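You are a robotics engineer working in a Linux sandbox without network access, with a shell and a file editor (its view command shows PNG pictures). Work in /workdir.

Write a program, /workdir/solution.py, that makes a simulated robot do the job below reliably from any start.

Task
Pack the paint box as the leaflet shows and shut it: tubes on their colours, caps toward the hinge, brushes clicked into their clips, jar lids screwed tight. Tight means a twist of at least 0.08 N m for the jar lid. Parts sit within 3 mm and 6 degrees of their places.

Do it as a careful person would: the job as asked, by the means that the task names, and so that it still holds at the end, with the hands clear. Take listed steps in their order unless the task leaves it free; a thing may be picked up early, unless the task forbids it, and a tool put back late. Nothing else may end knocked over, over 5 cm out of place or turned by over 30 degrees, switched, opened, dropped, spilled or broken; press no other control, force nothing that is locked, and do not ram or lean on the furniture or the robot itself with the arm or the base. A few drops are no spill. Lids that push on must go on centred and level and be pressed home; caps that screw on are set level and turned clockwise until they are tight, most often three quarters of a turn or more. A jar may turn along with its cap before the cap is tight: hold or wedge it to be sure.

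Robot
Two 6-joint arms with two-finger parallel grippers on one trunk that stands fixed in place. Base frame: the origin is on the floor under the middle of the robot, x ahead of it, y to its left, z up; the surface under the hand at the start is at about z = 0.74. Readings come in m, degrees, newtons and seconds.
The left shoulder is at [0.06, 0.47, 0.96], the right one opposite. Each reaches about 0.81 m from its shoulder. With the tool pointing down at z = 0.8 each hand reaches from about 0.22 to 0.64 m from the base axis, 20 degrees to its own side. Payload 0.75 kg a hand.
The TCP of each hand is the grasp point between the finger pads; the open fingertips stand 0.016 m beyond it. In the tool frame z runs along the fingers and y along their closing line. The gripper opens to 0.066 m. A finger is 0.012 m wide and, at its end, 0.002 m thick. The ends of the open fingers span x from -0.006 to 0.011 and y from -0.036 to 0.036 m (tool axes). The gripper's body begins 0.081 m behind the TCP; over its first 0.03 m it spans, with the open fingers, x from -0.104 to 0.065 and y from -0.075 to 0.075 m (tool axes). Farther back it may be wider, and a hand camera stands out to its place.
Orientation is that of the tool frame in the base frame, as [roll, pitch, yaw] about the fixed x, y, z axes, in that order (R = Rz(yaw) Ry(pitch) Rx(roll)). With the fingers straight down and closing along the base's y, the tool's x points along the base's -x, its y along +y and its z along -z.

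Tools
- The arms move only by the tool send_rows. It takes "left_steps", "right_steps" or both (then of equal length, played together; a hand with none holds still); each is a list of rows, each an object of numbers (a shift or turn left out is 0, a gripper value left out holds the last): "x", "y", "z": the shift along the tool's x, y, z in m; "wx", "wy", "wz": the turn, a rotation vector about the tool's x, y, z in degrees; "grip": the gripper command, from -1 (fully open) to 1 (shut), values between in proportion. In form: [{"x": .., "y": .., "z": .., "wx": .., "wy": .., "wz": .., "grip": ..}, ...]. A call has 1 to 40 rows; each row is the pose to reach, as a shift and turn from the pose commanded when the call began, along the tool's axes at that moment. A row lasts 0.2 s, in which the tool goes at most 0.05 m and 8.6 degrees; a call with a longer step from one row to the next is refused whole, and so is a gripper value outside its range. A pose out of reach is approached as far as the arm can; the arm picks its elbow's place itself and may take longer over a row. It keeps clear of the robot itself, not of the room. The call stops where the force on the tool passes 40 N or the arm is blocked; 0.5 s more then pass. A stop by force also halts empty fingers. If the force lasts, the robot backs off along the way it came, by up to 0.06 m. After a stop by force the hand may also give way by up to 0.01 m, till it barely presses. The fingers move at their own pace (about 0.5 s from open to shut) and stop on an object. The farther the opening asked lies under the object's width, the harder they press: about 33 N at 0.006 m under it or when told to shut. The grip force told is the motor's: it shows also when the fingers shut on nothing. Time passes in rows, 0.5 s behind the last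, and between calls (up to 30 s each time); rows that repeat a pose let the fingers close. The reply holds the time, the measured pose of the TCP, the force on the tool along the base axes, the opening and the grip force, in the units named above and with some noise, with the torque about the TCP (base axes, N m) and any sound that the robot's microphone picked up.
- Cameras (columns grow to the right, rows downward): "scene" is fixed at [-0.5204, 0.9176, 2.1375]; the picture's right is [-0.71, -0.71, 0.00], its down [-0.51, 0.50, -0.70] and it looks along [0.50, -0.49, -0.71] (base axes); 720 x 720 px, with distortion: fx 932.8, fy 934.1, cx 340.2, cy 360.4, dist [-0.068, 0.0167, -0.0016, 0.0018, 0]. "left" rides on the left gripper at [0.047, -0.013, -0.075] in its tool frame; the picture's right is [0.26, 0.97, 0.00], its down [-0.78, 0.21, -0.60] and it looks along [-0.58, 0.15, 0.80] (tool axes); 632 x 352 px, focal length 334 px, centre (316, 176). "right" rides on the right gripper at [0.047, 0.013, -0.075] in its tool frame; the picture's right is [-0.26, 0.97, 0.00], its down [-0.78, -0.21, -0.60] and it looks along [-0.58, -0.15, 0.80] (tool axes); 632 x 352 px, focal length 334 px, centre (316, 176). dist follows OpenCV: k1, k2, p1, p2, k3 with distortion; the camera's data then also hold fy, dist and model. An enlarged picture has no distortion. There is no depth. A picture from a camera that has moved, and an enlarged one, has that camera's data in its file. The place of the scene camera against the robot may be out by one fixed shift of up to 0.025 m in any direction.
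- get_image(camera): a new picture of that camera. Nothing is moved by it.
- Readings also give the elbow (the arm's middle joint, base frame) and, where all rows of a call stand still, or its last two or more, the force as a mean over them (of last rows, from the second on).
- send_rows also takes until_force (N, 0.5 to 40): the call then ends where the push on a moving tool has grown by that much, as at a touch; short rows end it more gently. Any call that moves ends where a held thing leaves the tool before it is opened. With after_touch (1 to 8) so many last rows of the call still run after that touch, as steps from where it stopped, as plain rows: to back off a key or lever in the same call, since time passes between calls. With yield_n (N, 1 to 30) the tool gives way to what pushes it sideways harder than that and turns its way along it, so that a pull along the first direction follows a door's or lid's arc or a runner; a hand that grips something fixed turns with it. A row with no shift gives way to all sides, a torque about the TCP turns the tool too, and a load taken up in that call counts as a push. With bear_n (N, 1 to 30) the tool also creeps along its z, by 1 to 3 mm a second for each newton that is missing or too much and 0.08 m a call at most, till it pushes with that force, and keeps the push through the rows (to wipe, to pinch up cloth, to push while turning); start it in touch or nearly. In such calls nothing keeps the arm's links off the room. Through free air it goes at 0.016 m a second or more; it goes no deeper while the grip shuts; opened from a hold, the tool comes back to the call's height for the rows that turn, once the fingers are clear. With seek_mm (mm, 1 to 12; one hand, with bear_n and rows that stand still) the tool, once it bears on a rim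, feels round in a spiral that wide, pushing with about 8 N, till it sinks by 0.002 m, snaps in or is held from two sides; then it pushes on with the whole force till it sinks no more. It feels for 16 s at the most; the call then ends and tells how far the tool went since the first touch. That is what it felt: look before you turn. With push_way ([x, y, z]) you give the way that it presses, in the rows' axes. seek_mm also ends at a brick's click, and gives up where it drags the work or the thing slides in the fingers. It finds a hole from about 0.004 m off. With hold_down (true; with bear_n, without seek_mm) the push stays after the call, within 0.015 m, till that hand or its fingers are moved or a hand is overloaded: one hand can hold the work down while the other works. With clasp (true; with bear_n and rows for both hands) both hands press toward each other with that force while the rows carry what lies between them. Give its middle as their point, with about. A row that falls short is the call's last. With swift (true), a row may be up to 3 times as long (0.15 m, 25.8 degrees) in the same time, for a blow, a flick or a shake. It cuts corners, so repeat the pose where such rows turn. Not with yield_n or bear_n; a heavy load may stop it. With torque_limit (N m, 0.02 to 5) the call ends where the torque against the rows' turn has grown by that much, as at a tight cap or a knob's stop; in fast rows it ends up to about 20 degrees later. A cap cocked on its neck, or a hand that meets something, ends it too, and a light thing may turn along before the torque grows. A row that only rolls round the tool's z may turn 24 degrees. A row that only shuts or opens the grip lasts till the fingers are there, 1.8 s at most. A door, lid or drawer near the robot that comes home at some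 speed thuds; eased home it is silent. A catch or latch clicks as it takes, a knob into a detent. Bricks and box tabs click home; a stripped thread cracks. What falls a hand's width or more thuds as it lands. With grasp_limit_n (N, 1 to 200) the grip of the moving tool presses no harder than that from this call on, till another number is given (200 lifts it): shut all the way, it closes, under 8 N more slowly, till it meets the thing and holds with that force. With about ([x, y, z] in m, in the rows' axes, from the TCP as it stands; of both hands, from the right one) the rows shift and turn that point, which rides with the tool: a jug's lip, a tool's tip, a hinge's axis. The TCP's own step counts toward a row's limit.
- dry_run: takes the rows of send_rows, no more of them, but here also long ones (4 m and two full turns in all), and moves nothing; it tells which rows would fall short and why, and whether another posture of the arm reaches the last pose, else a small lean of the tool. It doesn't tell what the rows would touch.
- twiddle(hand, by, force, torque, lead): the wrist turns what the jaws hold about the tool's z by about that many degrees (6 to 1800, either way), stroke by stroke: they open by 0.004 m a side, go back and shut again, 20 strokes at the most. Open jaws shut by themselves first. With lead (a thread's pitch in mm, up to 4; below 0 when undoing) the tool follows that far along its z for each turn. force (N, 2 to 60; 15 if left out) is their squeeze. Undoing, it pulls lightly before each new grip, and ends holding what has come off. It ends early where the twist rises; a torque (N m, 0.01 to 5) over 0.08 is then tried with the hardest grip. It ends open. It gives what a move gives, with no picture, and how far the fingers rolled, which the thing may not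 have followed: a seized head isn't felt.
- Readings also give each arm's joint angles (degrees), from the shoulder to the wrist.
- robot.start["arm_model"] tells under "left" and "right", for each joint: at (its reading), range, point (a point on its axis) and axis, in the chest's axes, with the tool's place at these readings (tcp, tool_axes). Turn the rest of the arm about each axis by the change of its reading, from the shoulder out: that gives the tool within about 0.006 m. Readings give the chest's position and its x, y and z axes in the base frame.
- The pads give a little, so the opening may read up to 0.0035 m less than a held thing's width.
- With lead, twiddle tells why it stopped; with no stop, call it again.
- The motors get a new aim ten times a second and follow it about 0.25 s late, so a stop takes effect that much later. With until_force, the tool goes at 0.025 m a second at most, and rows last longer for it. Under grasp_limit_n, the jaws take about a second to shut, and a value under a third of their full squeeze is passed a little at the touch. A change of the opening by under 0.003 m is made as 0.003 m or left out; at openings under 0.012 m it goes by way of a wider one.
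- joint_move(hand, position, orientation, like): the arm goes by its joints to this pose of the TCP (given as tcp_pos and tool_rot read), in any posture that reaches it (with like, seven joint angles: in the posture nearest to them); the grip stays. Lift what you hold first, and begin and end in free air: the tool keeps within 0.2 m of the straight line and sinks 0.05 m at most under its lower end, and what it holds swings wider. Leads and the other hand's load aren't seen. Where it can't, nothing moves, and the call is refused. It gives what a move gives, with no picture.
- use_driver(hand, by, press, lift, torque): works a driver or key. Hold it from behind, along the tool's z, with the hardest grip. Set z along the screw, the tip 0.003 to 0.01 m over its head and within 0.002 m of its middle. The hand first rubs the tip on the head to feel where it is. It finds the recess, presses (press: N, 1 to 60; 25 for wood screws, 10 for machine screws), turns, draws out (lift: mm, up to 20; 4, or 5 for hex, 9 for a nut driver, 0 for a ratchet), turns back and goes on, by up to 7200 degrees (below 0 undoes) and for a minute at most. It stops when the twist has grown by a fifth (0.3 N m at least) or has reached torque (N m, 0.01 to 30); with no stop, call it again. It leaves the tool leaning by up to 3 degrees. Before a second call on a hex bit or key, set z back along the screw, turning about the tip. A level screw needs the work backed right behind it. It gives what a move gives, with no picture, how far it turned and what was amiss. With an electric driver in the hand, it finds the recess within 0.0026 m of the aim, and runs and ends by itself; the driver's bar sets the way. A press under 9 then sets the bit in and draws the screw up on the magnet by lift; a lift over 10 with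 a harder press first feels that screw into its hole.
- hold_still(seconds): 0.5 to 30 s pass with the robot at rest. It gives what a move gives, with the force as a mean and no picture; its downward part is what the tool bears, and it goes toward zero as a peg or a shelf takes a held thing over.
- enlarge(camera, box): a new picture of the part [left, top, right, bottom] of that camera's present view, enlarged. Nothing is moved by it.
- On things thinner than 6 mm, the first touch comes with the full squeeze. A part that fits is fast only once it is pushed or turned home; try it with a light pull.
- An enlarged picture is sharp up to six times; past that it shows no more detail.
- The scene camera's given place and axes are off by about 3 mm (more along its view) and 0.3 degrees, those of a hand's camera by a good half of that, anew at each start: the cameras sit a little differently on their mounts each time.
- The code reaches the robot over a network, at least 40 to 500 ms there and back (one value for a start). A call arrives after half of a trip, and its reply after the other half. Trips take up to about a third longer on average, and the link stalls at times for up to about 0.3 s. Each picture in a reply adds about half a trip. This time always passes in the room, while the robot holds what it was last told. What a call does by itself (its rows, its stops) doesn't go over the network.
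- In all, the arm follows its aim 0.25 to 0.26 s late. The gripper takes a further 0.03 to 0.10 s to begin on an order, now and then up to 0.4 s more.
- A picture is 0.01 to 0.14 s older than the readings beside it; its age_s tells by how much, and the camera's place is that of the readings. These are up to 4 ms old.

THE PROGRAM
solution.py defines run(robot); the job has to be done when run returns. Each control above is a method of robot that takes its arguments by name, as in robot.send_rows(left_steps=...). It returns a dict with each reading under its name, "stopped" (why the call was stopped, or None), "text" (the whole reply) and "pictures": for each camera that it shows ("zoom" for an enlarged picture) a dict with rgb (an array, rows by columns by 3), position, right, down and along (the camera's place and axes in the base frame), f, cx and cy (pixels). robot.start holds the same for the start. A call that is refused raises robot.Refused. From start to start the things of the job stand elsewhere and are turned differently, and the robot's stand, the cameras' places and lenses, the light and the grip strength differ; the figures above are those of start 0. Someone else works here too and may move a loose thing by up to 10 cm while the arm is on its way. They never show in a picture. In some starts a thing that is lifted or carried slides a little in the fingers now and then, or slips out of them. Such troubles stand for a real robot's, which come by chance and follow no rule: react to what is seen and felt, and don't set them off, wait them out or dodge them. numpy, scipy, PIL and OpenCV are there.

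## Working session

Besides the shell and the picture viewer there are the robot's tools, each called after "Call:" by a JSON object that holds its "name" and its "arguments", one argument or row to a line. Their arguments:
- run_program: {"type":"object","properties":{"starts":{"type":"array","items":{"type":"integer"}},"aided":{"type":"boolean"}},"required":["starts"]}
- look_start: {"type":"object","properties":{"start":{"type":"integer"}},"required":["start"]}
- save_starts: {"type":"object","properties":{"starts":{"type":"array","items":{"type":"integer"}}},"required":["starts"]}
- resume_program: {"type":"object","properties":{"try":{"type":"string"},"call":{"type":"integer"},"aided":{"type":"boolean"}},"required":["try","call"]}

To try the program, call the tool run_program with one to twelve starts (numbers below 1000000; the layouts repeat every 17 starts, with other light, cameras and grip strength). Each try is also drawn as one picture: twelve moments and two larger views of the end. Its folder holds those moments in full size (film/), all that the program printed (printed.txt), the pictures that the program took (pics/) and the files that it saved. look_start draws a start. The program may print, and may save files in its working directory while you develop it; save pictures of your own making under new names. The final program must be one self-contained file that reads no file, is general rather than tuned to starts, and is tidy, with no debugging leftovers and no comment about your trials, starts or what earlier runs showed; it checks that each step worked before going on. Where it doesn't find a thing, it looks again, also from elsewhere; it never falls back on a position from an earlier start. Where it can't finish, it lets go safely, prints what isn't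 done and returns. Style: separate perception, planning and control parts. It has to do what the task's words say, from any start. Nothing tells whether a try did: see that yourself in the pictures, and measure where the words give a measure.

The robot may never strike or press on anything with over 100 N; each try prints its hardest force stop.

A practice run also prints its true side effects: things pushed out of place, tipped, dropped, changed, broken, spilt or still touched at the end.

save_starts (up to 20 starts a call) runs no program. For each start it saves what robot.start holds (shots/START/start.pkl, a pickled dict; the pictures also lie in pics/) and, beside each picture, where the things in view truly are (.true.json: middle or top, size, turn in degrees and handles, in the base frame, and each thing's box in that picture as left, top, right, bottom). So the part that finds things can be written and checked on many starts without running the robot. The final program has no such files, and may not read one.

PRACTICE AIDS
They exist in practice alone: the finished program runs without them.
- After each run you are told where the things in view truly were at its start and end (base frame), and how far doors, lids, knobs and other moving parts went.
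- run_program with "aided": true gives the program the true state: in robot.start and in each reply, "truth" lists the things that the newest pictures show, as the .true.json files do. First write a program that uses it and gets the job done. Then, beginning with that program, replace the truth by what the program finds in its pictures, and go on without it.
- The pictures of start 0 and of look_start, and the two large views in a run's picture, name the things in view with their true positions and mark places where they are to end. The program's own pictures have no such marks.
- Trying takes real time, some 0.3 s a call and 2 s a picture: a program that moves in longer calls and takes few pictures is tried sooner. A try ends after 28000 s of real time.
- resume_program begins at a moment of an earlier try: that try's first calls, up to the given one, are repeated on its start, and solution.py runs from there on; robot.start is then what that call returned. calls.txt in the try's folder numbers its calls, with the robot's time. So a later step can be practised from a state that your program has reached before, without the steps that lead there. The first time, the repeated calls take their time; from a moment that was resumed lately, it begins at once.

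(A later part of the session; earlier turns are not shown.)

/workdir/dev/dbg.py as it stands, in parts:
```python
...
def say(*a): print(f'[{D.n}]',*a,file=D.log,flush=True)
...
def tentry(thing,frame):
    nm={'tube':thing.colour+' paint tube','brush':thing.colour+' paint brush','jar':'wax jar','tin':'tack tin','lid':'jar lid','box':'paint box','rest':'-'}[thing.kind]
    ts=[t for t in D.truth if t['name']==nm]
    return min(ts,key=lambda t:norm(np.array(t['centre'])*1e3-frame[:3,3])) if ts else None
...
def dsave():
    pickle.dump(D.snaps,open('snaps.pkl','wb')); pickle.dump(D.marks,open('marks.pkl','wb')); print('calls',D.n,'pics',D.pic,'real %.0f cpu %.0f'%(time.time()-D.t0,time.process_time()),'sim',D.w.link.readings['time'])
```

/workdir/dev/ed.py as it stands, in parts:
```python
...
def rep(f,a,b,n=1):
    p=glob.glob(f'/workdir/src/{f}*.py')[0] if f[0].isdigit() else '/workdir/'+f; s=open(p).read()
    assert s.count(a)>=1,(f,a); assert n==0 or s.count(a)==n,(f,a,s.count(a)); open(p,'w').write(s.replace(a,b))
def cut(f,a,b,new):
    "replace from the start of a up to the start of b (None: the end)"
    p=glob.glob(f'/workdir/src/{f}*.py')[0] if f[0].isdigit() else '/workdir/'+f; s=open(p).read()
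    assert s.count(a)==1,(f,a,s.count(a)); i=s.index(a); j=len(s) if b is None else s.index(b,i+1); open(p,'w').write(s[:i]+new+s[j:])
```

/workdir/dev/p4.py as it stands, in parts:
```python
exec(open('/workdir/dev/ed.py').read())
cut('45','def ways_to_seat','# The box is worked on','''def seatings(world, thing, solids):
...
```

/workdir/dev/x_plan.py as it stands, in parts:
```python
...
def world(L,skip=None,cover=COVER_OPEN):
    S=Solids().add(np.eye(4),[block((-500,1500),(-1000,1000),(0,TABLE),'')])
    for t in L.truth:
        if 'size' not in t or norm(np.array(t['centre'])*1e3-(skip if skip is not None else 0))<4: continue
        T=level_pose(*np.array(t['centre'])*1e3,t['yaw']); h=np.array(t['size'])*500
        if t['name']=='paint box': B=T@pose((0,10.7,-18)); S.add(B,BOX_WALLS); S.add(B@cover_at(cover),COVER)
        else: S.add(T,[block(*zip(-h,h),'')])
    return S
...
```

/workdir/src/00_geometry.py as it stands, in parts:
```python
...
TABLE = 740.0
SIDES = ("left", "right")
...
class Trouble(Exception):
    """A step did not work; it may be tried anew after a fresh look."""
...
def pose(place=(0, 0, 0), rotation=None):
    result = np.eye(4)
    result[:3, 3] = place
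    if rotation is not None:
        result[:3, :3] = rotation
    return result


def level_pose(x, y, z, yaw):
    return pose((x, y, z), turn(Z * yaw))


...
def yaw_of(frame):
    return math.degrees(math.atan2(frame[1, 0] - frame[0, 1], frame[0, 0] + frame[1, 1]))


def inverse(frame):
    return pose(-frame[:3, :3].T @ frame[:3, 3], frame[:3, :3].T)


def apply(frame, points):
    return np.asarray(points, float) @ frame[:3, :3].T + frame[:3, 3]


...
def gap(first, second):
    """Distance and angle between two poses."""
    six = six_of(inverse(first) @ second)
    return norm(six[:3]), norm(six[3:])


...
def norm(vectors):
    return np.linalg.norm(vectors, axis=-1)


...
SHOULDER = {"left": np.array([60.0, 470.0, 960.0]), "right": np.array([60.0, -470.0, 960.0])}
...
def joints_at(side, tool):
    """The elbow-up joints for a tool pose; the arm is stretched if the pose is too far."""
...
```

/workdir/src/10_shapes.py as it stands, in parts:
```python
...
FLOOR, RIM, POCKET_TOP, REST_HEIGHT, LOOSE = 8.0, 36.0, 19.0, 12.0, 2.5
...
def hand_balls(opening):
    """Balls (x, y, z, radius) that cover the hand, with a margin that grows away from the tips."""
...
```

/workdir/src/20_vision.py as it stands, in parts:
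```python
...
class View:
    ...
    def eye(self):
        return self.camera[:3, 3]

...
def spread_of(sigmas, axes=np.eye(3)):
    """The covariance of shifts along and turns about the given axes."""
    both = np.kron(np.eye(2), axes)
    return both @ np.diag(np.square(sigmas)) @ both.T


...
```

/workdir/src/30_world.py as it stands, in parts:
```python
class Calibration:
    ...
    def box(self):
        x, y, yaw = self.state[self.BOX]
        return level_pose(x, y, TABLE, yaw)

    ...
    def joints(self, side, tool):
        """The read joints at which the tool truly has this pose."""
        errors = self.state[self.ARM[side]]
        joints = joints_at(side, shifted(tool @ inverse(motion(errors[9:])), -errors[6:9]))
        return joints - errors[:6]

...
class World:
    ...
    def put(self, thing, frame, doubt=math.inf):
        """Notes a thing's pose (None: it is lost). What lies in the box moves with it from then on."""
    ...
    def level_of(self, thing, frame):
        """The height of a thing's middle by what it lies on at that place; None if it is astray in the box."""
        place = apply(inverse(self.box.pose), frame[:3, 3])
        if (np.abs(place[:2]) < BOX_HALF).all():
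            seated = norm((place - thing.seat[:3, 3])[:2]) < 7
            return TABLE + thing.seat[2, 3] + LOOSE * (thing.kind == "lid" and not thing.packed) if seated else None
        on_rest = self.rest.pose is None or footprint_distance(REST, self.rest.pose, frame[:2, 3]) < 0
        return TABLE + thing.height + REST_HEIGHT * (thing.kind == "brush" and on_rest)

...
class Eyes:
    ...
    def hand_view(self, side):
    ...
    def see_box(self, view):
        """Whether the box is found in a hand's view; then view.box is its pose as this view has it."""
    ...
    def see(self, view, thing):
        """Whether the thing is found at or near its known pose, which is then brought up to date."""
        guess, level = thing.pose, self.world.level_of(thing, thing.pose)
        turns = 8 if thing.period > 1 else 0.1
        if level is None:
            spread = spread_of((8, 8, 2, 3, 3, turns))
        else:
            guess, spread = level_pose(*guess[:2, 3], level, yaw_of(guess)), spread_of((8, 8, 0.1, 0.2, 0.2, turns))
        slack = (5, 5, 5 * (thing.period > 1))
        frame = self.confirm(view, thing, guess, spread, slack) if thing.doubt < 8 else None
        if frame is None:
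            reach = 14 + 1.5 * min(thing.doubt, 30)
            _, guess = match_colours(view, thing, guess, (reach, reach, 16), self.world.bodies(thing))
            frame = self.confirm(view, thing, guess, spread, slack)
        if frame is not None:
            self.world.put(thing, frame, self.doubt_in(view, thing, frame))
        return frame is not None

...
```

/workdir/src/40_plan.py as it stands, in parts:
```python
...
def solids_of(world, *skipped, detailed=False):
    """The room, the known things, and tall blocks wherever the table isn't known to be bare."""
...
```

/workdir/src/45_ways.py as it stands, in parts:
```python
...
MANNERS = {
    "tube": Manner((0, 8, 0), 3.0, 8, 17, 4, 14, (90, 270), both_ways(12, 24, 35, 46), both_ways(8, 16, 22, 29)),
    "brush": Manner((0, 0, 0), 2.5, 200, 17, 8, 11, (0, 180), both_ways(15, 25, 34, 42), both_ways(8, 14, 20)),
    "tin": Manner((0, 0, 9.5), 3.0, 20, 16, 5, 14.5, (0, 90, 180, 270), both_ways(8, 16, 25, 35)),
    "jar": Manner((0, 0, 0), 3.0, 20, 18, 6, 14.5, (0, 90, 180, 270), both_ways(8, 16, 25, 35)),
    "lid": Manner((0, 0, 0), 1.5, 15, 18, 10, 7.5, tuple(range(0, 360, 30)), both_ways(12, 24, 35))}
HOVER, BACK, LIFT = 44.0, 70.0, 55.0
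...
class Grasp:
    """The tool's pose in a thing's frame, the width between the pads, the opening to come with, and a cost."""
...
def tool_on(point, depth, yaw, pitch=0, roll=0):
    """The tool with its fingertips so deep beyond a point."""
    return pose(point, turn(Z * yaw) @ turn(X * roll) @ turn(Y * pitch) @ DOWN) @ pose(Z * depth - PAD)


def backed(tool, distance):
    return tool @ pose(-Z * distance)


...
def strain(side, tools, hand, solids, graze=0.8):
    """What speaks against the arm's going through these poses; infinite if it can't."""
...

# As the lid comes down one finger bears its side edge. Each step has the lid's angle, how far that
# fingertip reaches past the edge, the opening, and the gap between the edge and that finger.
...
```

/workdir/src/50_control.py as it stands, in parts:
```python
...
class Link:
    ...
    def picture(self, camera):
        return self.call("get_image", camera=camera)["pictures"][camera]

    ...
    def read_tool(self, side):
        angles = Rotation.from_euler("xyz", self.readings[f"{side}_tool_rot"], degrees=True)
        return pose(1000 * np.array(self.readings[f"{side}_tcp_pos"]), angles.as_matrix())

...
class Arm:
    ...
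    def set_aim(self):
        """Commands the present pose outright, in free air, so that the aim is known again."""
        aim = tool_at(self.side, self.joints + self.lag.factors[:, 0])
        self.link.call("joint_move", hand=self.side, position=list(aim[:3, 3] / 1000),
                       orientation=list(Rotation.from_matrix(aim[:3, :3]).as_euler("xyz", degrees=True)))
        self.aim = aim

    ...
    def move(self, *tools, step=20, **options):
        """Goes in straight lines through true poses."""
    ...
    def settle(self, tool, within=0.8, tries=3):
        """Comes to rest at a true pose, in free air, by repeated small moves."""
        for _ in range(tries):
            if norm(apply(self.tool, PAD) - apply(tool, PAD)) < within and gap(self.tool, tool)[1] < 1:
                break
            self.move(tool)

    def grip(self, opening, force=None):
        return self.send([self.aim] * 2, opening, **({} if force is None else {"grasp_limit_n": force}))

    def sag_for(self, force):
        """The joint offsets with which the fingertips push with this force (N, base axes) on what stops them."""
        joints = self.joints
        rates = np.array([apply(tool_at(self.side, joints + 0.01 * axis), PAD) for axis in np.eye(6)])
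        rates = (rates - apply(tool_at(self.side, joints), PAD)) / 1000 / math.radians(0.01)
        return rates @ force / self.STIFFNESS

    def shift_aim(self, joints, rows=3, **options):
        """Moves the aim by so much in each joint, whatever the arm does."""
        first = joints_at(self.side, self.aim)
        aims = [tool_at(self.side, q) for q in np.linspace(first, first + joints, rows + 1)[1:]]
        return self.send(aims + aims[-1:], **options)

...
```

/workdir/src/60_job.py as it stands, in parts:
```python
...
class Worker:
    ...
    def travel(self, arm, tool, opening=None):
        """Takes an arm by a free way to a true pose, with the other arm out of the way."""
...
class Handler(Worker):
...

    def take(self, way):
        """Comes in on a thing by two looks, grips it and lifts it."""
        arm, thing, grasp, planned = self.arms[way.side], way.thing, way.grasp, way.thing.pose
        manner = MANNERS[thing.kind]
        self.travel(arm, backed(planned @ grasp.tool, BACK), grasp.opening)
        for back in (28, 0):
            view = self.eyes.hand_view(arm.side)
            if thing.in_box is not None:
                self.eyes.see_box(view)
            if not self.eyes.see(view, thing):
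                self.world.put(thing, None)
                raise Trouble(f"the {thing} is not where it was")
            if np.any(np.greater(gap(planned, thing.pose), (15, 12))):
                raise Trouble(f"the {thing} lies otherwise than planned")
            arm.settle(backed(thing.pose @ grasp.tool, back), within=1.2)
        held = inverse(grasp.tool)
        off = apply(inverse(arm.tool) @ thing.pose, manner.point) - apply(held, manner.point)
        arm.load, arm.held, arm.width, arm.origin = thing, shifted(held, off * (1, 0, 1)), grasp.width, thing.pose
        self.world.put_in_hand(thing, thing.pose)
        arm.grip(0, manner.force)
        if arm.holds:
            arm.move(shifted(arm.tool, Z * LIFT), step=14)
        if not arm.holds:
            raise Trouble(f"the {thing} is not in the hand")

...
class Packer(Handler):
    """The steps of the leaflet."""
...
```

```bash
cd /workdir && cat dev/dbg.py dev/r1.py dev/res.py dev/mk.sh dev/ed.py dev/replay.py
```

```text
import pickle,time,base64,zlib,traceback,sys
np.set_printoptions(precision=1,suppress=True,linewidth=190)
class D: n=0; truth=[]; pic=0; t0=time.time(); snaps=[]; verbose=1; log=open('log.txt','w'); marks={}; resume=None; depth=0
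def say(*a): print(f'[{D.n}]',*a,file=D.log,flush=True)
_print=print
def print(*a,**k):
    _print(*a,**k)
    if 'file' not in k: say('PRINT',*a)
def wstate(W):
    w=W.world
    return dict(cal=(w.calibration.state.copy(),w.calibration.spread.astype('f8'),dict(w.calibration.mount)),things=[(t.pose,t.doubt,t.in_box,t.packed,t.seat,t.last) for t in [w.box,w.rest]+w.parts],cover=w.cover,clear=np.packbits(w.clear),edge=w.edge,shift=W.eyes.scene_shift,held={a.side:(None if a.load is None else w.parts.index(a.load),a.held,a.width) for a in W.arms.values()})
def mark(name):
    W=D.w; s=wstate(W); s.update(sight=W.world.sightings.copy(),unseen=W.world.unseen.astype('f2'),arms={a.side:(a.aim,copy.deepcopy(vars(a.lag))) for a in W.arms.values()},readings={a:b for a,b in W.link.readings.items() if a not in('pictures','truth','arm_model')},scene={k:v for k,v in W.link.start['pictures']['scene'].items() if k!='rgb'},masks={k:(np.packbits(v.free),v.focal,v.centre) for k,v in W.eyes.masks.items()},n=D.n)
    D.marks[D.n]=s; say('=====',name,'t=%.0f real=%.0f'%(W.link.readings['time'],time.time()-D.t0))
def restore(W):
    s=pickle.loads(zlib.decompress(base64.b64decode(D.resume))); w=W.world; c=w.calibration; c.state,c.spread,c.mount=s['cal']; D.n=s['n']
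    for t,x in zip([w.box,w.rest]+w.parts,s['things']): t.pose,t.doubt,t.in_box,t.packed,t.seat,t.last=x
    w.cover=s['cover']; w.edge=s['edge']; w.sightings=s['sight']; w.unseen=s['unseen'].astype(float); w.mark_clear(np.unpackbits(s['clear'])[:w.clear.size].reshape(w.clear.shape)>0); W.eyes.scene_shift=s['shift']
    W.link.readings=s['readings']; W.link.start={'pictures':{'scene':dict(s['scene'],rgb=np.zeros((720,720,3),'u1'))}}
    for k,a in W.arms.items():
        a.aim=s['arms'][k][0]; vars(a.lag).update(s['arms'][k][1]); i,a.held,a.width=s['held'][k]; a.load=None if i is None else w.parts[i]
        fr,f,ce=s['masks'][k]; v=View(dict(rgb=np.zeros((352,632,3)),f=f,cx=ce[0]+.5,cy=ce[1]+.5),c.mount[k]); v.free=np.unpackbits(fr).reshape(352,632); W.eyes.masks[k]=v
_call=Link.call
def _dcall(s,name,**k):
    D.n+=1; r=_call(s,name,**k)
    if r.get('pictures'):
        D.pic+=1; D.truth=r.get('truth') or []
        if hasattr(D,'w'):
            p=list(r['pictures'].values())[0]
            D.snaps.append(dict(wstate(D.w),n=D.n,cam=k['camera'],pos=list(p['position']),readings={a:b for a,b in s.readings.items() if a not in('pictures','truth','arm_model')},truth=D.truth))
    else:
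        notes=[l[:200] for l in r['text'].split('\n') if not l.startswith(('left_','right_','chest','time',"left j","right j","stops so"))]
        if notes and (name!='dry_run' or 'short' in r['text']): say("   !",name,notes)
    return r
Link.call=_dcall
def tentry(thing,frame):
    nm={'tube':thing.colour+' paint tube','brush':thing.colour+' paint brush','jar':'wax jar','tin':'tack tin','lid':'jar lid','box':'paint box','rest':'-'}[thing.kind]
    ts=[t for t in D.truth if t['name']==nm]
    return min(ts,key=lambda t:norm(np.array(t['centre'])*1e3-frame[:3,3])) if ts else None
def tru(thing,frame):
    t=tentry(thing,frame)
    if t is None: return None
    T=level_pose(*np.array(t['centre'])*1e3,t['yaw'])
    return T@pose((0,10.7,-18)) if thing.kind=='box' else T
def err(thing,frame):
    T=None if frame is None else tru(thing,frame)
    return '' if T is None else np.r_[frame[:3,3]-T[:3,3],wrap(yaw_of(frame)-yaw_of(T),thing.period)]
def off_seat(thing,box,frame):
    o=inverse(box@thing.seat)@frame; return np.r_[o[:3,3],wrap(yaw_of(o),thing.period)]
def true_off(thing):
    w=D.w.world; B,T=tru(w.box,w.box.pose),tru(thing,thing.pose)
    return '' if B is None or T is None else f"{off_seat(thing,B,T)} tilt {tentry(thing,thing.pose).get('tilt')}"
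def wrap_(cls,name,after=None,before=None):
    f=getattr(cls,name)
    def g(s,*a,**k):
        if before: before(s,*a,**k)
        r=f(s,*a,**k)
        if after: after(r,s,*a,**k)
        return r
    setattr(cls,name,g)
_fe=fit_edges
def fit_edges(view,shape,guess,*a,**k):
    f=_fe(view,shape,guess,*a,**k); D.fit=f
    if shape in(BOX,OPEN_BOX,SHUT_BOX): say(f'     boxfit {view.side} {f.support:.2f} {f.count}',six_of(inverse(guess)@f.pose),'err',err(D.w.world.box,f.pose))
    return f
def _conf(r,s,view,thing,guess,*a,**k):
    f=D.fit; sc,sh=colour_scores(view,thing,f.pose,np.zeros((1,3)),s.world.bodies(thing))
    if D.verbose>1 or norm(view.eye-guess[:3,3])<230: say(f'     {"ok " if r is not None else "NO "}{thing} sup {f.support:.2f} n {f.count} col {sc[0]:.2f} sh {sh[0]:.2f}',f.pose[:3,3],'err',err(thing,f.pose if r is None else r))
wrap_(Eyes,'confirm',_conf)
wrap_(Eyes,'see_held',lambda r,s,view,thing,held:say(f'     held {D.fit.support:.2f} {D.fit.count}',None if r is None else six_of(r@inverse(held)),'est',off_seat(thing,view.box if view.box is not None else s.world.box.pose,view.tool@(held if r is None else r)),'true',true_off(thing)))
wrap_(Arm,'settle',lambda r,s,tool,**k:say('     settled',apply(s.tool,PAD)-apply(tool,PAD),'%.1f'%gap(s.tool,tool)[1]))
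wrap_(Arm,'grip',lambda r,s,o,f=None:say('     grip %.1f -> %.1f'%(o,s.opening)))
wrap_(Handler,'take',before=lambda s,way:say('  take',way.thing,way.side,way.thing.pose[:3,3],'tilt %.0f'%angle_between(way.grasp.tool[:3,2],-Z),joints_at(way.side,way.thing.pose@way.grasp.tool).round()))
wrap_(Handler,'drag',before=lambda s,way:say('  drag',way.side,apply(way.grasp.tool,PAD),len(way.goal),way.goal[-1][:2,3],round(yaw_of(way.goal[-1]))),after=lambda r,s,way:say('  dragged',s.world.box.pose[:2,3],round(yaw_of(s.world.box.pose))))
wrap_(Handler,'recover',before=lambda s:say('  recover',traceback.format_exc(limit=-4).replace('\n',' ')[-400:]))
wrap_(Packer,'lower',lambda r,s,arm,tool:say('  lowered',r,apply(arm.tool,PAD)-apply(tool,PAD)))
wrap_(Packer,'pack',before=lambda s,t,c:mark(f'pack {t} {c}'),after=lambda r,s,t,c:say('  packed',t,r,'' if t.in_box is None else off_seat(t,np.eye(4),t.in_box),'true',true_off(t)))
_wi=Worker.__init__
def _dwi(s,robot):
    if D.resume and 'left_tcp_pos' not in robot.start: robot.start.update(pickle.loads(zlib.decompress(base64.b64decode(D.resume)))['readings'])
    _wi(s,robot); D.w=s
    if D.resume: restore(s)
Worker.__init__=_dwi
def dsave():
    pickle.dump(D.snaps,open('snaps.pkl','wb')); pickle.dump(D.marks,open('marks.pkl','wb')); print('calls',D.n,'pics',D.pic,'real %.0f cpu %.0f'%(time.time()-D.t0,time.process_time()),'sim',D.w.link.readings['time'])
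def run(robot):
    w=Packer(robot); W=w.world
    try:
        if not D.resume:
            w.get_ready(); mark('ready'); w.survey(W.parts)
            say('edge',W.edge,'ERR box',err(W.box,W.box.pose),*[f'{t}:{t.doubt:.0f}' for t in W.parts],W.rest.pose is not None)
        for t in W.tubes[:2]+W.brushes[2:]+[W.tin,W.jars[0],W.lids[0]]:
            if not t.packed: w.attempt(w.pack,t,tries=3)
        mark('end')
    finally: dsave()
# res.py run call extra.py : builds solution.py that resumes from a mark
import sys,pickle,zlib,base64,glob,subprocess
m=pickle.load(open(glob.glob(f'/workdir/runs/{sys.argv[1]}*')[0]+'/marks.pkl','rb'))[int(sys.argv[2])]
open('/workdir/tmp/state.py','w').write(f"D.resume={base64.b64encode(zlib.compress(pickle.dumps(m)))!r}\n")
subprocess.run(['/workdir/dev/mk.sh','dev/dbg.py','tmp/state.py']+sys.argv[3:])
#!/bin/bash
cd /workdir; cat src/[0-9]*.py "$@" > /workdir/solution.py; python3 -m py_compile solution.py; rm -rf __pycache__
import glob
def rep(f,a,b,n=1):
    p=glob.glob(f'/workdir/src/{f}*.py')[0] if f[0].isdigit() else '/workdir/'+f; s=open(p).read()
    assert s.count(a)>=1,(f,a); assert n==0 or s.count(a)==n,(f,a,s.count(a)); open(p,'w').write(s.replace(a,b))
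def cut(f,a,b,new):
    "replace from the start of a up to the start of b (None: the end)"
    p=glob.glob(f'/workdir/src/{f}*.py')[0] if f[0].isdigit() else '/workdir/'+f; s=open(p).read()
    assert s.count(a)==1,(f,a,s.count(a)); i=s.index(a); j=len(s) if b is None else s.index(b,i+1); open(p,'w').write(s[:i]+new+s[j:])
exec(open('/workdir/dev/base.py').read())
use('10','20','25','30','40','45','50','60')
class FakeLink(Link):
    def __init__(s): pass
    def picture(s,c): return s.pic
    def enlarged(s,c,b): return s.pic
class Run:
    def __init__(s,name):
        s.dir=glob.glob(f'/workdir/runs/{name}')[0]; s.snaps=pickle.load(open(s.dir+'/snaps.pkl','rb'))
        files=sorted(f for f in glob.glob(s.dir+'/pics/*.png') if not os.path.basename(f).startswith('000'))
        files.sort(key=lambda f:int(os.path.basename(f).split('_')[0]))
        pos=[json.load(open(f[:-4]+'.json'))['position'] for f in files]; k=0
        for sn in s.snaps:
            j=k
            while j<len(files) and norm(np.array(pos[j])-sn['pos'])>2e-4: j+=1
            sn['file']=files[j] if j<len(files) else None
            if j<len(files): k=j+1
    def index(s,n): return [i for i,x in enumerate(s.snaps) if x['n']==n][0]
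    def state(s,i,final_cal=False,blank=False):
        sn=s.snaps[i]; link=FakeLink(); link.readings=sn['readings']; link.pic=raw(sn['file']); w=World()
        link.start={'pictures':{'scene':raw(s.dir+'/pics/000_scene.png')}}
        c=w.calibration; c.state,c.spread,c.mount=copy.deepcopy((s.snaps[-1] if final_cal else sn)['cal'])
        for t,(p,d,ib,pk,seat,*_) in zip([w.box,w.rest]+w.parts,sn['things']):
            if not blank or t is w.box: t.pose,t.doubt,t.in_box,t.packed,t.seat=p,d,ib,pk,seat
        if final_cal: w.put_box(c.box)
        w.cover=sn['cover']; w.edge=sn.get('edge',215); w.mark_clear(np.unpackbits(sn['clear'])[:w.clear.size].reshape(w.clear.shape)>0)
        e=Eyes(link,w); e.scene_shift=sn.get('shift'); return sn,w,e
    def view(s,i,**k):
        sn,w,e=s.state(i,**k)
        return sn,w,e,(e.hand_view(sn['cam']) if sn['cam']!='scene' else e.scene_view((470,0),430))
def tname(t): return {'tube':t.colour+' paint tube','brush':t.colour+' paint brush','jar':'wax jar','tin':'tack tin','lid':'jar lid','box':'paint box','rest':'-'}[t.kind]
def tru(truth,t,frame=None):
    ts=[tpose(x) for x in truth if x['name']==tname(t)]
    if not ts: return None
    return ts[0] if frame is None else min(ts,key=lambda T:norm(T[:3,3]-frame[:3,3]))
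def terr(truth,t,frame):
    T=None if frame is None else tru(truth,t,frame)
    return None if T is None else np.r_[frame[:3,3]-T[:3,3],wrap(yaw_of(frame)-yaw_of(T),t.period)]
def crop(v,im,k,T,r):
    u=(v.project(T[:3,3])+.5)*k; r=int(r*v.focal/norm(T[:3,3]-v.eye)*k); x,y=int(u[0]),int(u[1])
    im=cv2.copyMakeBorder(im,2000,2000,2000,2000,0); return im[2000+y-r:2000+y+r,2000+x-r:2000+x+r]
```

```bash
cd /workdir && cat > /tmp/e.py <<'EOF'
exec(open('/workdir/dev/ed.py').read())
cut('60','    def take(self, way):','        held = inverse(grasp.tool)','''    def come_in(self, arm, thing, grasp):
        """Brings the open fingers round a thing, by two looks."""
        planned = thing.pose
        self.travel(arm, backed(planned @ grasp.tool, BACK), grasp.opening)
        for back in (28, 0):
            view = self.eyes.hand_view(arm.side)
            if thing.in_box is not None:
                self.eyes.see_box(view)
            if not self.eyes.see(view, thing):
                self.world.put(thing, None)
                raise Trouble(f"the {thing} is not where it was")
            if np.any(np.greater(gap(planned, thing.pose), (15, 12))):
                raise Trouble(f"the {thing} lies otherwise than planned")
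            arm.settle(backed(thing.pose @ grasp.tool, back), within=1.2)

    def take(self, way):
        """Grips a thing and lifts it."""
        arm, thing, grasp, manner = self.arms[way.side], way.thing, way.grasp, MANNERS[way.thing.kind]
        self.come_in(arm, thing, grasp)
''')
rep('45','''# As the lid comes down one finger''','''FIRST_SPIN, LAST_SPIN = -158.0, 160.0


def plan_screwing(world, lid):
    """The hand and the grasp, with the wrist wound back, for turning a lid on its jar by the wrist alone."""
    solids, options = solids_of(world, lid, detailed=True), []
    for side in SIDES:
        spin = joints_at(side, lid.pose @ tool_on((0, 0, 0), 0, 0))[5]
        grasps = [Grasp(tool_on((0, 0, 0), 2, spin - goal) @ pose(2 * X), 34, 50, 0)
                  for goal in np.linspace(FIRST_SPIN, LAST_SPIN, 9)]
        tools = [backed(lid.pose @ grasps[0].tool, BACK)] + [lid.pose @ grasp.tool for grasp in grasps]
        options.append((strain(side, tools, hand_balls(40), solids), side, grasps[0]))
    cost, side, grasp = min(options, key=first_of)
    if cost == math.inf:
        raise Trouble("no hand can turn the lid there")
    return side, grasp


# As the lid comes down one finger''')
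EOF
python3 /tmp/e.py
cat > dev/r2.py <<'EOF'
def lidtruth(w,arm,lid):
    w.link.picture(arm.side); t=tentry(lid,lid.pose); b=tentry(w.world.box,w.world.box.pose); j=tentry(w.world.jars[0],lid.pose)
    return (t['centre'],t['yaw'],t.get('tilt')) if t else None, (b['centre'][:2],b['yaw']) if b else None, j and j['yaw']
def st(w,arm,tag,pic=True):
    r=w.link.readings; s=arm.side
    say(tag,'q6 %.1f lag %.2f'%(arm.joints[5],joints_at(s,arm.aim)[5]-arm.joints[5]),'tq',r[s+'_wrist_torque'],'F',r[s+'_contact_force'],'open %.1f'%arm.opening,r[s+'_finger_force'],apply(arm.tool,(1.2,0,16)),lidtruth(w,arm,w.world.lids[0]) if pic else '')
def run(robot):
    w=Packer(robot); W=w.world; lid=W.lids[0]; lid.packed=False
    try:
        side,grasp=plan_screwing(W,lid); arm=w.arms[side]
        w.come_in(arm,lid,grasp); st(w,arm,'in')
        say(tentry(lid,lid.pose))
        arm.grip(0,8); st(w,arm,'grip')
        arm.shift_aim(arm.sag_for(-Z)*3); st(w,arm,'push')
        for k in range(5):
            r=arm.shift_aim(np.eye(6)[5]*48,rows=6,expect_stop=True,torque_limit=0.15); st(w,arm,f'sweep {r["stopped"]}')
            if r['stopped']: break
        for k in range(18):
            if arm.joints[5]>162: break
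            arm.shift_aim(np.eye(6)[5]*4,rows=2,expect_stop=True); st(w,arm,'step')
    finally: dsave()
EOF
python3 dev/res.py 022 506 dev/r2.py; ls runs | tail -3; tail -5 runs/022*/calls.txt
```

```text
020_start6
021_start12
022_start12
502 1282.2 s send_rows
503 1284.7 s send_rows
504 1286.5 s send_rows
505 1288.0 s send_rows
506 1288.1 s get_image
```

Call:
{"name": "resume_program", "arguments": {
  "try": "022_start12",
  "call": 506,
  "aided": true
}}

```text
start 12: the program ran to its end; ended at 1343 s after 59 calls; force stops 1, the hardest at 40 N; side effects: pochade cap0 is still touched; picture: runs/023_start12/film.png
truly, at the start (base frame, m): paint box middle [0.365, 0.074, 0.758], turned -88.0 degrees; white paint tube middle [0.475, 0.276, 0.749], turned 85.0 degrees; yellow paint tube middle [0.418, 0.38, 0.749], turned 34.0 degrees; orange paint tube middle [0.67, 0.205, 0.749], turned 138.0 degrees; red paint tube middle [0.273, 0.345, 0.749], turned 79.0 degrees; purple paint tube middle [0.316, 0.284, 0.749], turned 91.0 degrees; blue paint tube middle [0.37, 0.542, 0.749], turned 99.0 degrees; green paint tube middle [0.27, 0.489, 0.749], turned 177.0 degrees; wax jar middle [0.538, -0.27, 0.758], turned -81.0 degrees; wax jar middle [0.32, -0.278, 0.758], turned -111.0 degrees; tack tin middle [0.412, -0.335, 0.759], turned 166.0 degrees; red paint brush middle [0.397, -0.199, 0.756], turned 9.0 degrees; blue paint brush middle [0.386, -0.133, 0.756], turned 9.0 degrees; black paint brush middle [0.392, -0.166, 0.757], turned 9.0 degrees; jar lid middle [0.285, -0.334, 0.745], turned 3.0 degrees; jar lid middle [0.241, -0.255, 0.745], turned 28.0 degrees
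truly, at the end (base frame, m): paint box middle [0.361, 0.07, 0.758], turned -88.0 degrees; white paint tube middle [0.316, 0.195, 0.757], turned -88.0 degrees; yellow paint tube middle [0.318, 0.162, 0.757], turned -88.0 degrees; orange paint tube middle [0.67, 0.205, 0.749], turned 138.0 degrees; red paint tube middle [0.273, 0.345, 0.749], turned 79.0 degrees; purple paint tube middle [0.316, 0.284, 0.749], turned 91.0 degrees; blue paint tube middle [0.37, 0.542, 0.749], turned 99.0 degrees; green paint tube middle [0.27, 0.489, 0.749], turned 177.0 degrees; wax jar middle [0.538, -0.27, 0.758], turned -81.0 degrees; wax jar middle [0.31, -0.049, 0.772], turned -179.0 degrees; tack tin middle [0.409, 0.281, 0.759], turned -179.0 degrees; red paint brush middle [0.397, -0.197, 0.756], turned 9.0 degrees; blue paint brush middle [0.386, -0.131, 0.756], turned 9.0 degrees; black paint brush middle [0.425, 0.107, 0.766], turned -106.0 degrees; jar lid middle [0.31, -0.05, 0.79], turned -37.0 degrees; jar lid middle [0.241, -0.255, 0.745], turned 28.0 degrees
calls 565 pics 28 real 948 cpu 3 sim 1342.6
```

```bash
cd /workdir && cat runs/023*/log.txt | cut -c1-260
```

```text
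[509]      boxfit right 0.94 374 [-0.  -0.2 -0.3  0.1  0.   0.1] err [-0.2 -0.2 -0.3  0.4]
[509]      ok lid sup 0.70 n 63 col 0.80 sh 1.00 [309.1 -48.9 787.5] err [-0.9  0.1  0.5 -0.3]
[510]      settled [-0.5 -0.4  0.6] 0.3
[511]      boxfit right 0.91 361 [-0.  -0.2 -0.4  0.1  0.   0.1] err [-0.2 -0.2 -0.4  0.4]
[511]      ok lid sup 0.79 n 82 col 0.81 sh 1.00 [309.6 -48.9 787.5] err [-0.4  0.1  0.5 -0.3]
[514]      settled [ 0.3 -0.4 -0.8] 0.3
[515] in q6 -158.9 lag -0.21 tq [0.11, 0.0, -0.04] F [4.0, 7.1, -5.8] open 50.1 0.0 [310.  -49.3 784.7] (([0.31, -0.049, 0.787], -85.0, 0), ([0.361, 0.07], -88.0), -177.0)
[515] {'name': 'jar lid', 'centre': [0.31, -0.049, 0.787], 'size': [0.034, 0.034, 0.01], 'yaw': -85.0, 'tilt': 0, 'foot_top_z': [0.781, 0.792]}
[516]      grip 0.0 -> 33.0
[517] grip q6 -159.2 lag 0.06 tq [0.14, 0.02, 0.03] F [2.7, 4.9, -0.2] open 33.0 9.2 [310.6 -49.6 785.9] (([0.311, -0.049, 0.787], -85.0, 0), ([0.361, 0.07], -88.0), -178.0)
[519] push q6 -159.1 lag 0.04 tq [0.09, -0.12, 0.01] F [3.9, 7.5, 0.0] open 33.0 8.9 [310.6 -49.8 785.7] (([0.31, -0.05, 0.787], -85.0, 0), ([0.361, 0.07], -88.0), -177.0)
[521] sweep None q6 -111.6 lag 0.49 tq [-0.13, 0.14, 0.04] F [6.3, 11.1, 0.9] open 33.0 9.3 [310.1 -50.7 785.5] (([0.31, -0.05, 0.787], -132.0, 0), ([0.361, 0.07], -88.0), -178.0)
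[523] sweep None q6 -63.5 lag 0.38 tq [0.03, 0.05, 0.06] F [2.5, 7.4, -0.2] open 33.0 9.0 [309.5 -51.7 785.7] (([0.31, -0.05, 0.787], 180.0, 2), ([0.361, 0.07], -88.0), -178.0)
[525] sweep None q6 -15.3 lag 0.22 tq [-0.03, 0.11, 0.04] F [6.2, 9.7, -0.4] open 33.0 9.3 [308.5 -52.  786. ] (([0.31, -0.051, 0.787], 131.0, 3), ([0.361, 0.07], -88.0), -178.0)
[527] sweep None q6 32.9 lag 0.04 tq [0.04, -0.03, 0.07] F [3.7, 5.5, 0.1] open 33.0 8.6 [307.3 -50.7 786.1] (([0.309, -0.05, 0.787], 83.0, 3), ([0.361, 0.07], -88.0), -178.0)
[529] sweep None q6 80.7 lag 0.17 tq [-0.11, 0.22, 0.01] F [3.9, 8.5, 0.4] open 33.0 9.0 [307.4 -49.1 786.3] (([0.309, -0.049, 0.788], 35.0, 2), ([0.361, 0.07], -88.0), -178.0)
[531] step q6 84.6 lag 0.32 tq [-0.21, 0.1, 0.08] F [3.0, 7.8, -0.3] open 33.0 9.2 [307.6 -49.1 786.4] (([0.309, -0.049, 0.788], 32.0, 2), ([0.361, 0.07], -88.0), -178.0)
[533] step q6 88.5 lag 0.42 tq [-0.17, 0.16, 0.0] F [3.3, 8.9, 0.4] open 33.0 9.0 [307.3 -48.9 786.6] (([0.309, -0.049, 0.788], 28.0, 2), ([0.361, 0.07], -88.0), -178.0)
[535] step q6 92.5 lag 0.42 tq [-0.05, 0.06, 0.03] F [3.1, 5.5, 0.0] open 33.0 8.9 [307.9 -49.2 786.7] (([0.309, -0.049, 0.788], 24.0, 1), ([0.361, 0.07], -88.0), -178.0)
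[537] step q6 96.4 lag 0.54 tq [0.34, -0.2, 0.07] F [-1.5, 0.7, 0.2] open 33.0 8.9 [307.7 -49.1 786.9] (([0.309, -0.049, 0.788], 20.0, 1), ([0.361, 0.07], -88.0), -178.0)
[539] step q6 100.7 lag 0.18 tq [-0.23, 0.14, 0.06] F [3.8, 10.8, 0.0] open 33.0 9.3 [307.8 -49.1 787. ] (([0.309, -0.049, 0.788], 15.0, 1), ([0.361, 0.07], -88.0), -178.0)
[541] step q6 104.4 lag 0.53 tq [-0.16, 0.13, 0.07] F [3.7, 7.1, 0.7] open 33.0 9.0 [307.9 -49.1 787.1] (([0.309, -0.049, 0.788], 12.0, 1), ([0.361, 0.07], -88.0), -178.0)
[543] step q6 108.5 lag 0.44 tq [-0.21, 0.18, 0.05] F [3.3, 8.3, -0.3] open 33.0 8.7 [308.2 -48.9 787.2] (([0.309, -0.049, 0.789], 8.0, 1), ([0.361, 0.07], -88.0), -178.0)
[545] step q6 112.4 lag 0.47 tq [-0.09, 0.04, 0.05] F [2.9, 4.5, -3.5] open 33.0 8.5 [308.3 -49.3 787.8] (([0.309, -0.05, 0.789], 4.0, 0), ([0.361, 0.07], -88.0), -178.0)
[547] step q6 116.6 lag 0.30 tq [-0.22, 0.16, 0.0] F [5.4, 9.9, -1.6] open 33.0 9.3 [308.5 -49.1 787.9] (([0.309, -0.049, 0.789], -1.0, 0), ([0.361, 0.07], -88.0), -179.0)
[549] step q6 120.5 lag 0.44 tq [0.26, -0.18, 0.08] F [-0.4, 0.3, -3.9] open 33.0 9.5 [308.5 -49.3 788. ] (([0.309, -0.05, 0.789], -4.0, 0), ([0.361, 0.07], -88.0), -178.0)
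[551] step q6 124.6 lag 0.26 tq [-0.21, 0.11, 0.0] F [3.1, 5.1, -1.4] open 33.0 9.1 [308.9 -48.9 788.1] (([0.31, -0.049, 0.789], -9.0, 1), ([0.361, 0.07], -88.0), -180.0)
[553] step q6 128.1 lag 0.84 tq [0.22, -0.19, 0.08] F [-0.5, 1.3, -3.7] open 33.0 9.2 [309.  -48.9 788.2] (([0.31, -0.049, 0.789], -12.0, 1), ([0.361, 0.07], -88.0), -180.0)
[555] step q6 132.6 lag 0.28 tq [-0.19, 0.11, 0.05] F [1.5, 2.6, -2.6] open 33.0 8.9 [308.9 -49.8 788.6] (([0.309, -0.05, 0.79], -17.0, 1), ([0.361, 0.07], -88.0), -178.0)
[557] step q6 136.6 lag 0.28 tq [-0.16, 0.1, 0.04] F [2.0, 3.5, -3.4] open 33.0 9.2 [309.  -49.6 788.7] (([0.309, -0.05, 0.79], -21.0, 1), ([0.361, 0.07], -88.0), -178.0)
[559] step q6 140.4 lag 0.50 tq [-0.17, 0.13, 0.01] F [2.6, 2.7, -2.5] open 33.0 9.3 [309.3 -49.4 788.9] (([0.31, -0.05, 0.79], -24.0, 1), ([0.361, 0.07], -88.0), -179.0)
[561] step q6 144.9 lag 0.02 tq [-0.29, 0.21, 0.02] F [4.6, 7.4, -1.4] open 33.0 9.0 [309.5 -49.2 788.9] (([0.31, -0.05, 0.79], -29.0, 1), ([0.361, 0.07], -88.0), -179.0)
[563] step q6 148.5 lag 0.37 tq [0.21, -0.25, 0.06] F [-0.7, -1.4, -3.2] open 33.0 9.3 [309.3 -49.3 789. ] (([0.31, -0.05, 0.79], -32.0, 1), ([0.361, 0.07], -88.0), -179.0)
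[565] step q6 152.6 lag 0.26 tq [-0.2, 0.09, 0.06] F [1.0, 2.8, -0.7] open 33.0 9.5 [309.5 -49.4 789.1] (([0.31, -0.05, 0.79], -37.0, 1), ([0.361, 0.07], -88.0), -179.0)
[565] PRINT calls 565 pics 28 real 948 cpu 3 sim 1342.6
```

```bash
cd /workdir && cat > dev/r2.py <<'EOF'
def lidtruth(w,arm,lid):
    w.link.picture(arm.side); t=tentry(lid,lid.pose); b=tentry(w.world.box,w.world.box.pose); j=tentry(w.world.jars[0],lid.pose)
    return (t['centre'],t['yaw'],t.get('tilt')) if t else None, (b['centre'][:2],b['yaw']) if b else None, j and (j['centre'][2],j['yaw'],j.get('tilt'))
def st(w,arm,tag,pic=True):
    r=w.link.readings; s=arm.side
    say(tag,'q6 %.1f lag %.2f'%(arm.joints[5],joints_at(s,arm.aim)[5]-arm.joints[5]),'tq',r[s+'_wrist_torque'][2],'F',r[s+'_contact_force'][2],'open %.1f'%arm.opening,apply(arm.tool,(1.2,0,16)),lidtruth(w,arm,w.world.lids[0]) if pic else '')
def run(robot):
    w=Packer(robot); W=w.world; lid=W.lids[0]; lid.packed=False
    try:
      for cyc in range(2):
        side,grasp=plan_screwing(W,lid); arm=w.arms[side]
        w.come_in(arm,lid,grasp); st(w,arm,'in')
        say('aim-tool',arm.aim[:3,3]-w.link.read_tool(side)[:3,3],arm.lag.sense)
        arm.grip(0,8); st(w,arm,'grip')
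        stopped=False
        for k in range(4):
            r=arm.shift_aim(np.eye(6)[5]*79,rows=12,expect_stop=True,torque_limit=0.15,bear_n=3); st(w,arm,f'sweep {r["stopped"]}')
            if r['stopped']: stopped=True; break
        if stopped:
          for f in (8,14,22,200):
            arm.grip(0,f); say('force',f)
            for k in range(5):
                if arm.joints[5]>162: break
                arm.shift_aim(np.eye(6)[5]*3,rows=2,expect_stop=True); st(w,arm,'step')
          break
        arm.grip(44); st(w,arm,'open'); arm.move(backed(arm.tool,40)); arm.set_aim()
    finally: dsave()
EOF
python3 dev/res.py 022 506 dev/r2.py
```

```text
(no output)
```

Call:
{"name": "resume_program", "arguments": {
  "try": "022_start12",
  "call": 506,
  "aided": true
}}

```text
start 12: the program crashed; ended at 1344 s after 29 calls; force stops 0; side effects: none; picture: runs/024_start12/film.png
truly, at the start (base frame, m): paint box middle [0.365, 0.074, 0.758], turned -88.0 degrees; white paint tube middle [0.475, 0.276, 0.749], turned 85.0 degrees; yellow paint tube middle [0.418, 0.38, 0.749], turned 34.0 degrees; orange paint tube middle [0.67, 0.205, 0.749], turned 138.0 degrees; red paint tube middle [0.273, 0.345, 0.749], turned 79.0 degrees; purple paint tube middle [0.316, 0.284, 0.749], turned 91.0 degrees; blue paint tube middle [0.37, 0.542, 0.749], turned 99.0 degrees; green paint tube middle [0.27, 0.489, 0.749], turned 177.0 degrees; wax jar middle [0.538, -0.27, 0.758], turned -81.0 degrees; wax jar middle [0.32, -0.278, 0.758], turned -111.0 degrees; tack tin middle [0.412, -0.335, 0.759], turned 166.0 degrees; red paint brush middle [0.397, -0.199, 0.756], turned 9.0 degrees; blue paint brush middle [0.386, -0.133, 0.756],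 turned 9.0 degrees; black paint brush middle [0.392, -0.166, 0.757], turned 9.0 degrees; jar lid middle [0.285, -0.334, 0.745], turned 3.0 degrees; jar lid middle [0.241, -0.255, 0.745], turned 28.0 degrees
truly, at the end (base frame, m): paint box middle [0.361, 0.07, 0.758], turned -88.0 degrees; white paint tube middle [0.316, 0.195, 0.757], turned -88.0 degrees; yellow paint tube middle [0.318, 0.162, 0.757], turned -88.0 degrees; orange paint tube middle [0.67, 0.205, 0.749], turned 138.0 degrees; red paint tube middle [0.273, 0.345, 0.749], turned 79.0 degrees; purple paint tube middle [0.316, 0.284, 0.749], turned 91.0 degrees; blue paint tube middle [0.37, 0.542, 0.749], turned 99.0 degrees; green paint tube middle [0.27, 0.489, 0.749], turned 177.0 degrees; wax jar middle [0.538, -0.27, 0.758], turned -81.0 degrees; wax jar middle [0.309, -0.049, 0.766], turned -178.0 degrees; tack tin middle [0.409, 0.281, 0.759], turned -179.0 degrees; red paint brush middle [0.397, -0.197, 0.756], turned 9.0 degrees; blue paint brush middle [0.386, -0.131, 0.756], turned 9.0 degrees; black paint brush middle [0.425, 0.107, 0.766], turned -106.0 degrees; jar lid middle [0.309, -0.049, 0.785], turned -41.0 degrees; jar lid middle [0.241, -0.255, 0.745], turned 28.0 degrees
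truly, parts that move: paint box lid turns from 0 (shut) to 105 (open) degrees: 105 at the start, 105 to 105 on the way, 105 at the end
calls 535 pics 11 real 64 cpu 3 sim 1343.6
Traceback (most recent call last):
  File "solution.py", line 2270, in run
    w.come_in(arm,lid,grasp); st(w,arm,'in')
    ~~~~~~~~~^^^^^^^^^^^^^^^
  File "solution.py", line 1953, in come_in
    raise Trouble(f"the {thing} is not where it was")
<run_path>.Trouble: the lid is not where it was
```

```bash
cd /workdir && cat runs/024*/log.txt | cut -c1-260
```

```text
[509]      boxfit right 0.95 364 [ 0.2 -0.3 -0.3  0.1 -0.   0.1] err [-0.2 -0.4 -0.3  0.4]
[509]      ok lid sup 0.67 n 63 col 0.79 sh 1.00 [309.  -49.1 787.5] err [-1.  -0.1  0.5 -0.3]
[510]      settled [-0.6 -0.4  0.7] 0.2
[511]      boxfit right 0.91 361 [-0.1 -0.3 -0.3  0.1  0.   0.1] err [-0.3 -0.1 -0.3  0.4]
[511]      ok lid sup 0.80 n 82 col 0.81 sh 1.00 [309.5 -48.9 787.5] err [-0.5  0.1  0.5 -0.3]
[513]      settled [-0.7 -0.  -0.4] 0.3
[514] in q6 -158.8 lag 0.31 tq 0.01 F 4.0 open 50.1 [308.8 -48.9 785.1] (([0.31, -0.049, 0.787], -85.0, 0), ([0.361, 0.07], -88.0), (0.766, -177.0, 0))
[514] aim-tool [1.7 0.4 2.6] [-1.  1.  1.  1. -1.  1.]
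[515]      grip 0.0 -> 33.0
[516] grip q6 -158.7 lag 0.15 tq 0.0 F 2.5 open 33.0 [308.2 -50.6 783. ] (([0.31, -0.049, 0.787], -85.0, 0), ([0.361, 0.07], -88.0), (0.766, -178.0, 0))
[518] sweep None q6 -79.9 lag 0.42 tq 0.13 F 8.3 open 33.0 [307.8 -49.  782.3] (([0.31, -0.05, 0.786], -163.0, 0), ([0.361, 0.07], -88.0), (0.766, -178.0, 0))
[520] sweep None q6 -0.8 lag 0.29 tq 0.03 F 6.3 open 33.0 [309.5 -48.6 781.9] (([0.309, -0.05, 0.786], 117.0, 1), ([0.361, 0.07], -88.0), (0.766, -178.0, 1))
[522] sweep None q6 78.5 lag -0.01 tq 0.01 F 9.6 open 33.0 [310.4 -49.6 781. ] (([0.309, -0.049, 0.785], 38.0, 0), ([0.361, 0.07], -88.0), (0.766, -178.0, 0))
[524] sweep None q6 157.5 lag -0.01 tq 0.03 F 4.1 open 33.0 [309.3 -50.6 780.2] (([0.31, -0.048, 0.785], -41.0, 0), ([0.361, 0.07], -88.0), (0.766, -178.0, 0))
[525]      grip 44.0 -> 44.1
[526] open q6 157.4 lag 0.03 tq -0.05 F 1.9 open 44.1 [309.2 -51.1 780.2] (([0.309, -0.049, 0.785], -41.0, 0), ([0.361, 0.07], -88.0), (0.766, -178.0, 0))
[531]      boxfit left 0.93 505 [-0.2 -0.4 -0.  -0.   0.   0.1] err [-0.4 -0.  -0.   0.5]
[531]      ok lid sup 0.73 n 60 col 0.82 sh 1.00 [308.8 -48.3 787.5] err [-0.2  0.7  2.5 -0.3]
[534]      settled [-0.2  0.5  0.1] 0.1
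[535]      boxfit left 0.94 475 [-0.2  0.  -0.4 -0.   0.   0.1] err [-0.1  0.  -0.4  0.5]
[535]      NO lid sup 0.51 n 83 col 0.85 sh 1.00 [309.5 -49.7 787.5] err [ 0.5 -0.7  2.5 -0.3]
[535]      NO lid sup 0.48 n 83 col 0.84 sh 1.00 [309.5 -49.7 787.5] err [ 0.5 -0.7  2.5 -0.3]
[535] PRINT calls 535 pics 11 real 64 cpu 3 sim 1343.6
```

```bash
cd /workdir && cat > /tmp/e.py <<'EOF'
exec(open('/workdir/dev/ed.py').read())
rep('30','''            return TABLE + thing.seat[2, 3] + LOOSE * (thing.kind == "lid" and not thing.packed) if seated else None''',
'''            return TABLE + thing.seat[2, 3] + LOOSE / 2 * (thing.kind == "lid") if seated else None''')
rep('30','''            guess, spread = level_pose(*guess[:2, 3], level, yaw_of(guess)), spread_of((8, 8, 0.1, 0.2, 0.2, turns))
''','''            rise = LOOSE / 2 if thing.kind == "lid" and thing.in_box is not None else 0.1
            guess, spread = level_pose(*guess[:2, 3], level, yaw_of(guess)), spread_of((8, 8, rise, 0.2, 0.2, turns))
''')
rep('45','''        options.append((strain(side, tools, hand_balls(40), solids), side, grasps[0]))''','''        cost = strain(side, tools, hand_balls(40), solids) + norm(lid.pose[:3, 3] - SHOULDER[side]) / 30
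        options.append((cost, side, grasps[0]))''')
EOF
python3 /tmp/e.py; python3 dev/res.py 022 506 dev/r2.py
```

```text
(no output)
```

Call:
{"name": "resume_program", "arguments": {
  "try": "022_start12",
  "call": 506,
  "aided": true
}}

```text
start 12: the program crashed; ended at 1337 s after 25 calls; force stops 0; side effects: none; picture: runs/025_start12/film.png
truly, at the start (base frame, m): paint box middle [0.365, 0.074, 0.758], turned -88.0 degrees; white paint tube middle [0.475, 0.276, 0.749], turned 85.0 degrees; yellow paint tube middle [0.418, 0.38, 0.749], turned 34.0 degrees; orange paint tube middle [0.67, 0.205, 0.749], turned 138.0 degrees; red paint tube middle [0.273, 0.345, 0.749], turned 79.0 degrees; purple paint tube middle [0.316, 0.284, 0.749], turned 91.0 degrees; blue paint tube middle [0.37, 0.542, 0.749], turned 99.0 degrees; green paint tube middle [0.27, 0.489, 0.749], turned 177.0 degrees; wax jar middle [0.538, -0.27, 0.758], turned -81.0 degrees; wax jar middle [0.32, -0.278, 0.758], turned -111.0 degrees; tack tin middle [0.412, -0.335, 0.759], turned 166.0 degrees; red paint brush middle [0.397, -0.199, 0.756], turned 9.0 degrees; blue paint brush middle [0.386, -0.133, 0.756], turned 9.0 degrees; black paint brush middle [0.392, -0.166, 0.757], turned 9.0 degrees; jar lid middle [0.285, -0.334, 0.745], turned 3.0 degrees; jar lid middle [0.241, -0.255, 0.745], turned 28.0 degrees
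truly, at the end (base frame, m): paint box middle [0.361, 0.07, 0.758], turned -88.0 degrees; white paint tube middle [0.316, 0.195, 0.757], turned -88.0 degrees; orange paint tube middle [0.67, 0.205, 0.749], turned 138.0 degrees; red paint tube middle [0.273, 0.345, 0.749], turned 79.0 degrees; purple paint tube middle [0.316, 0.284, 0.749], turned 91.0 degrees; blue paint tube middle [0.37, 0.542, 0.749], turned 99.0 degrees; green paint tube middle [0.27, 0.489, 0.749], turned 177.0 degrees; wax jar middle [0.538, -0.27, 0.758], turned -81.0 degrees; wax jar middle [0.31, -0.049, 0.766], turned -178.0 degrees; tack tin middle [0.409, 0.281, 0.759], turned -179.0 degrees; red paint brush middle [0.397, -0.197, 0.756], turned 9.0 degrees; blue paint brush middle [0.386, -0.131, 0.756], turned 9.0 degrees; black paint brush middle [0.425, 0.107, 0.766], turned -106.0 degrees; jar lid middle [0.31, -0.049, 0.785], turned -41.0 degrees; jar lid middle [0.241, -0.255, 0.745], turned 28.0 degrees; brush rest middle [0.391, -0.163, 0.748], turned -81.0 degrees
truly, parts that move: paint box lid turns from 0 (shut) to 105 (open) degrees: 105 at the start, 105 to 105 on the way, 105 at the end
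calls 531 pics 10 real 60 cpu 2 sim 1337.1
Traceback (most recent call last):
  File "solution.py", line 2272, in run
    w.come_in(arm,lid,grasp); st(w,arm,'in')
    ~~~~~~~~~^^^^^^^^^^^^^^^
  File "solution.py", line 1955, in come_in
    raise Trouble(f"the {thing} is not where it was")
<run_path>.Trouble: the lid is not where it was
```

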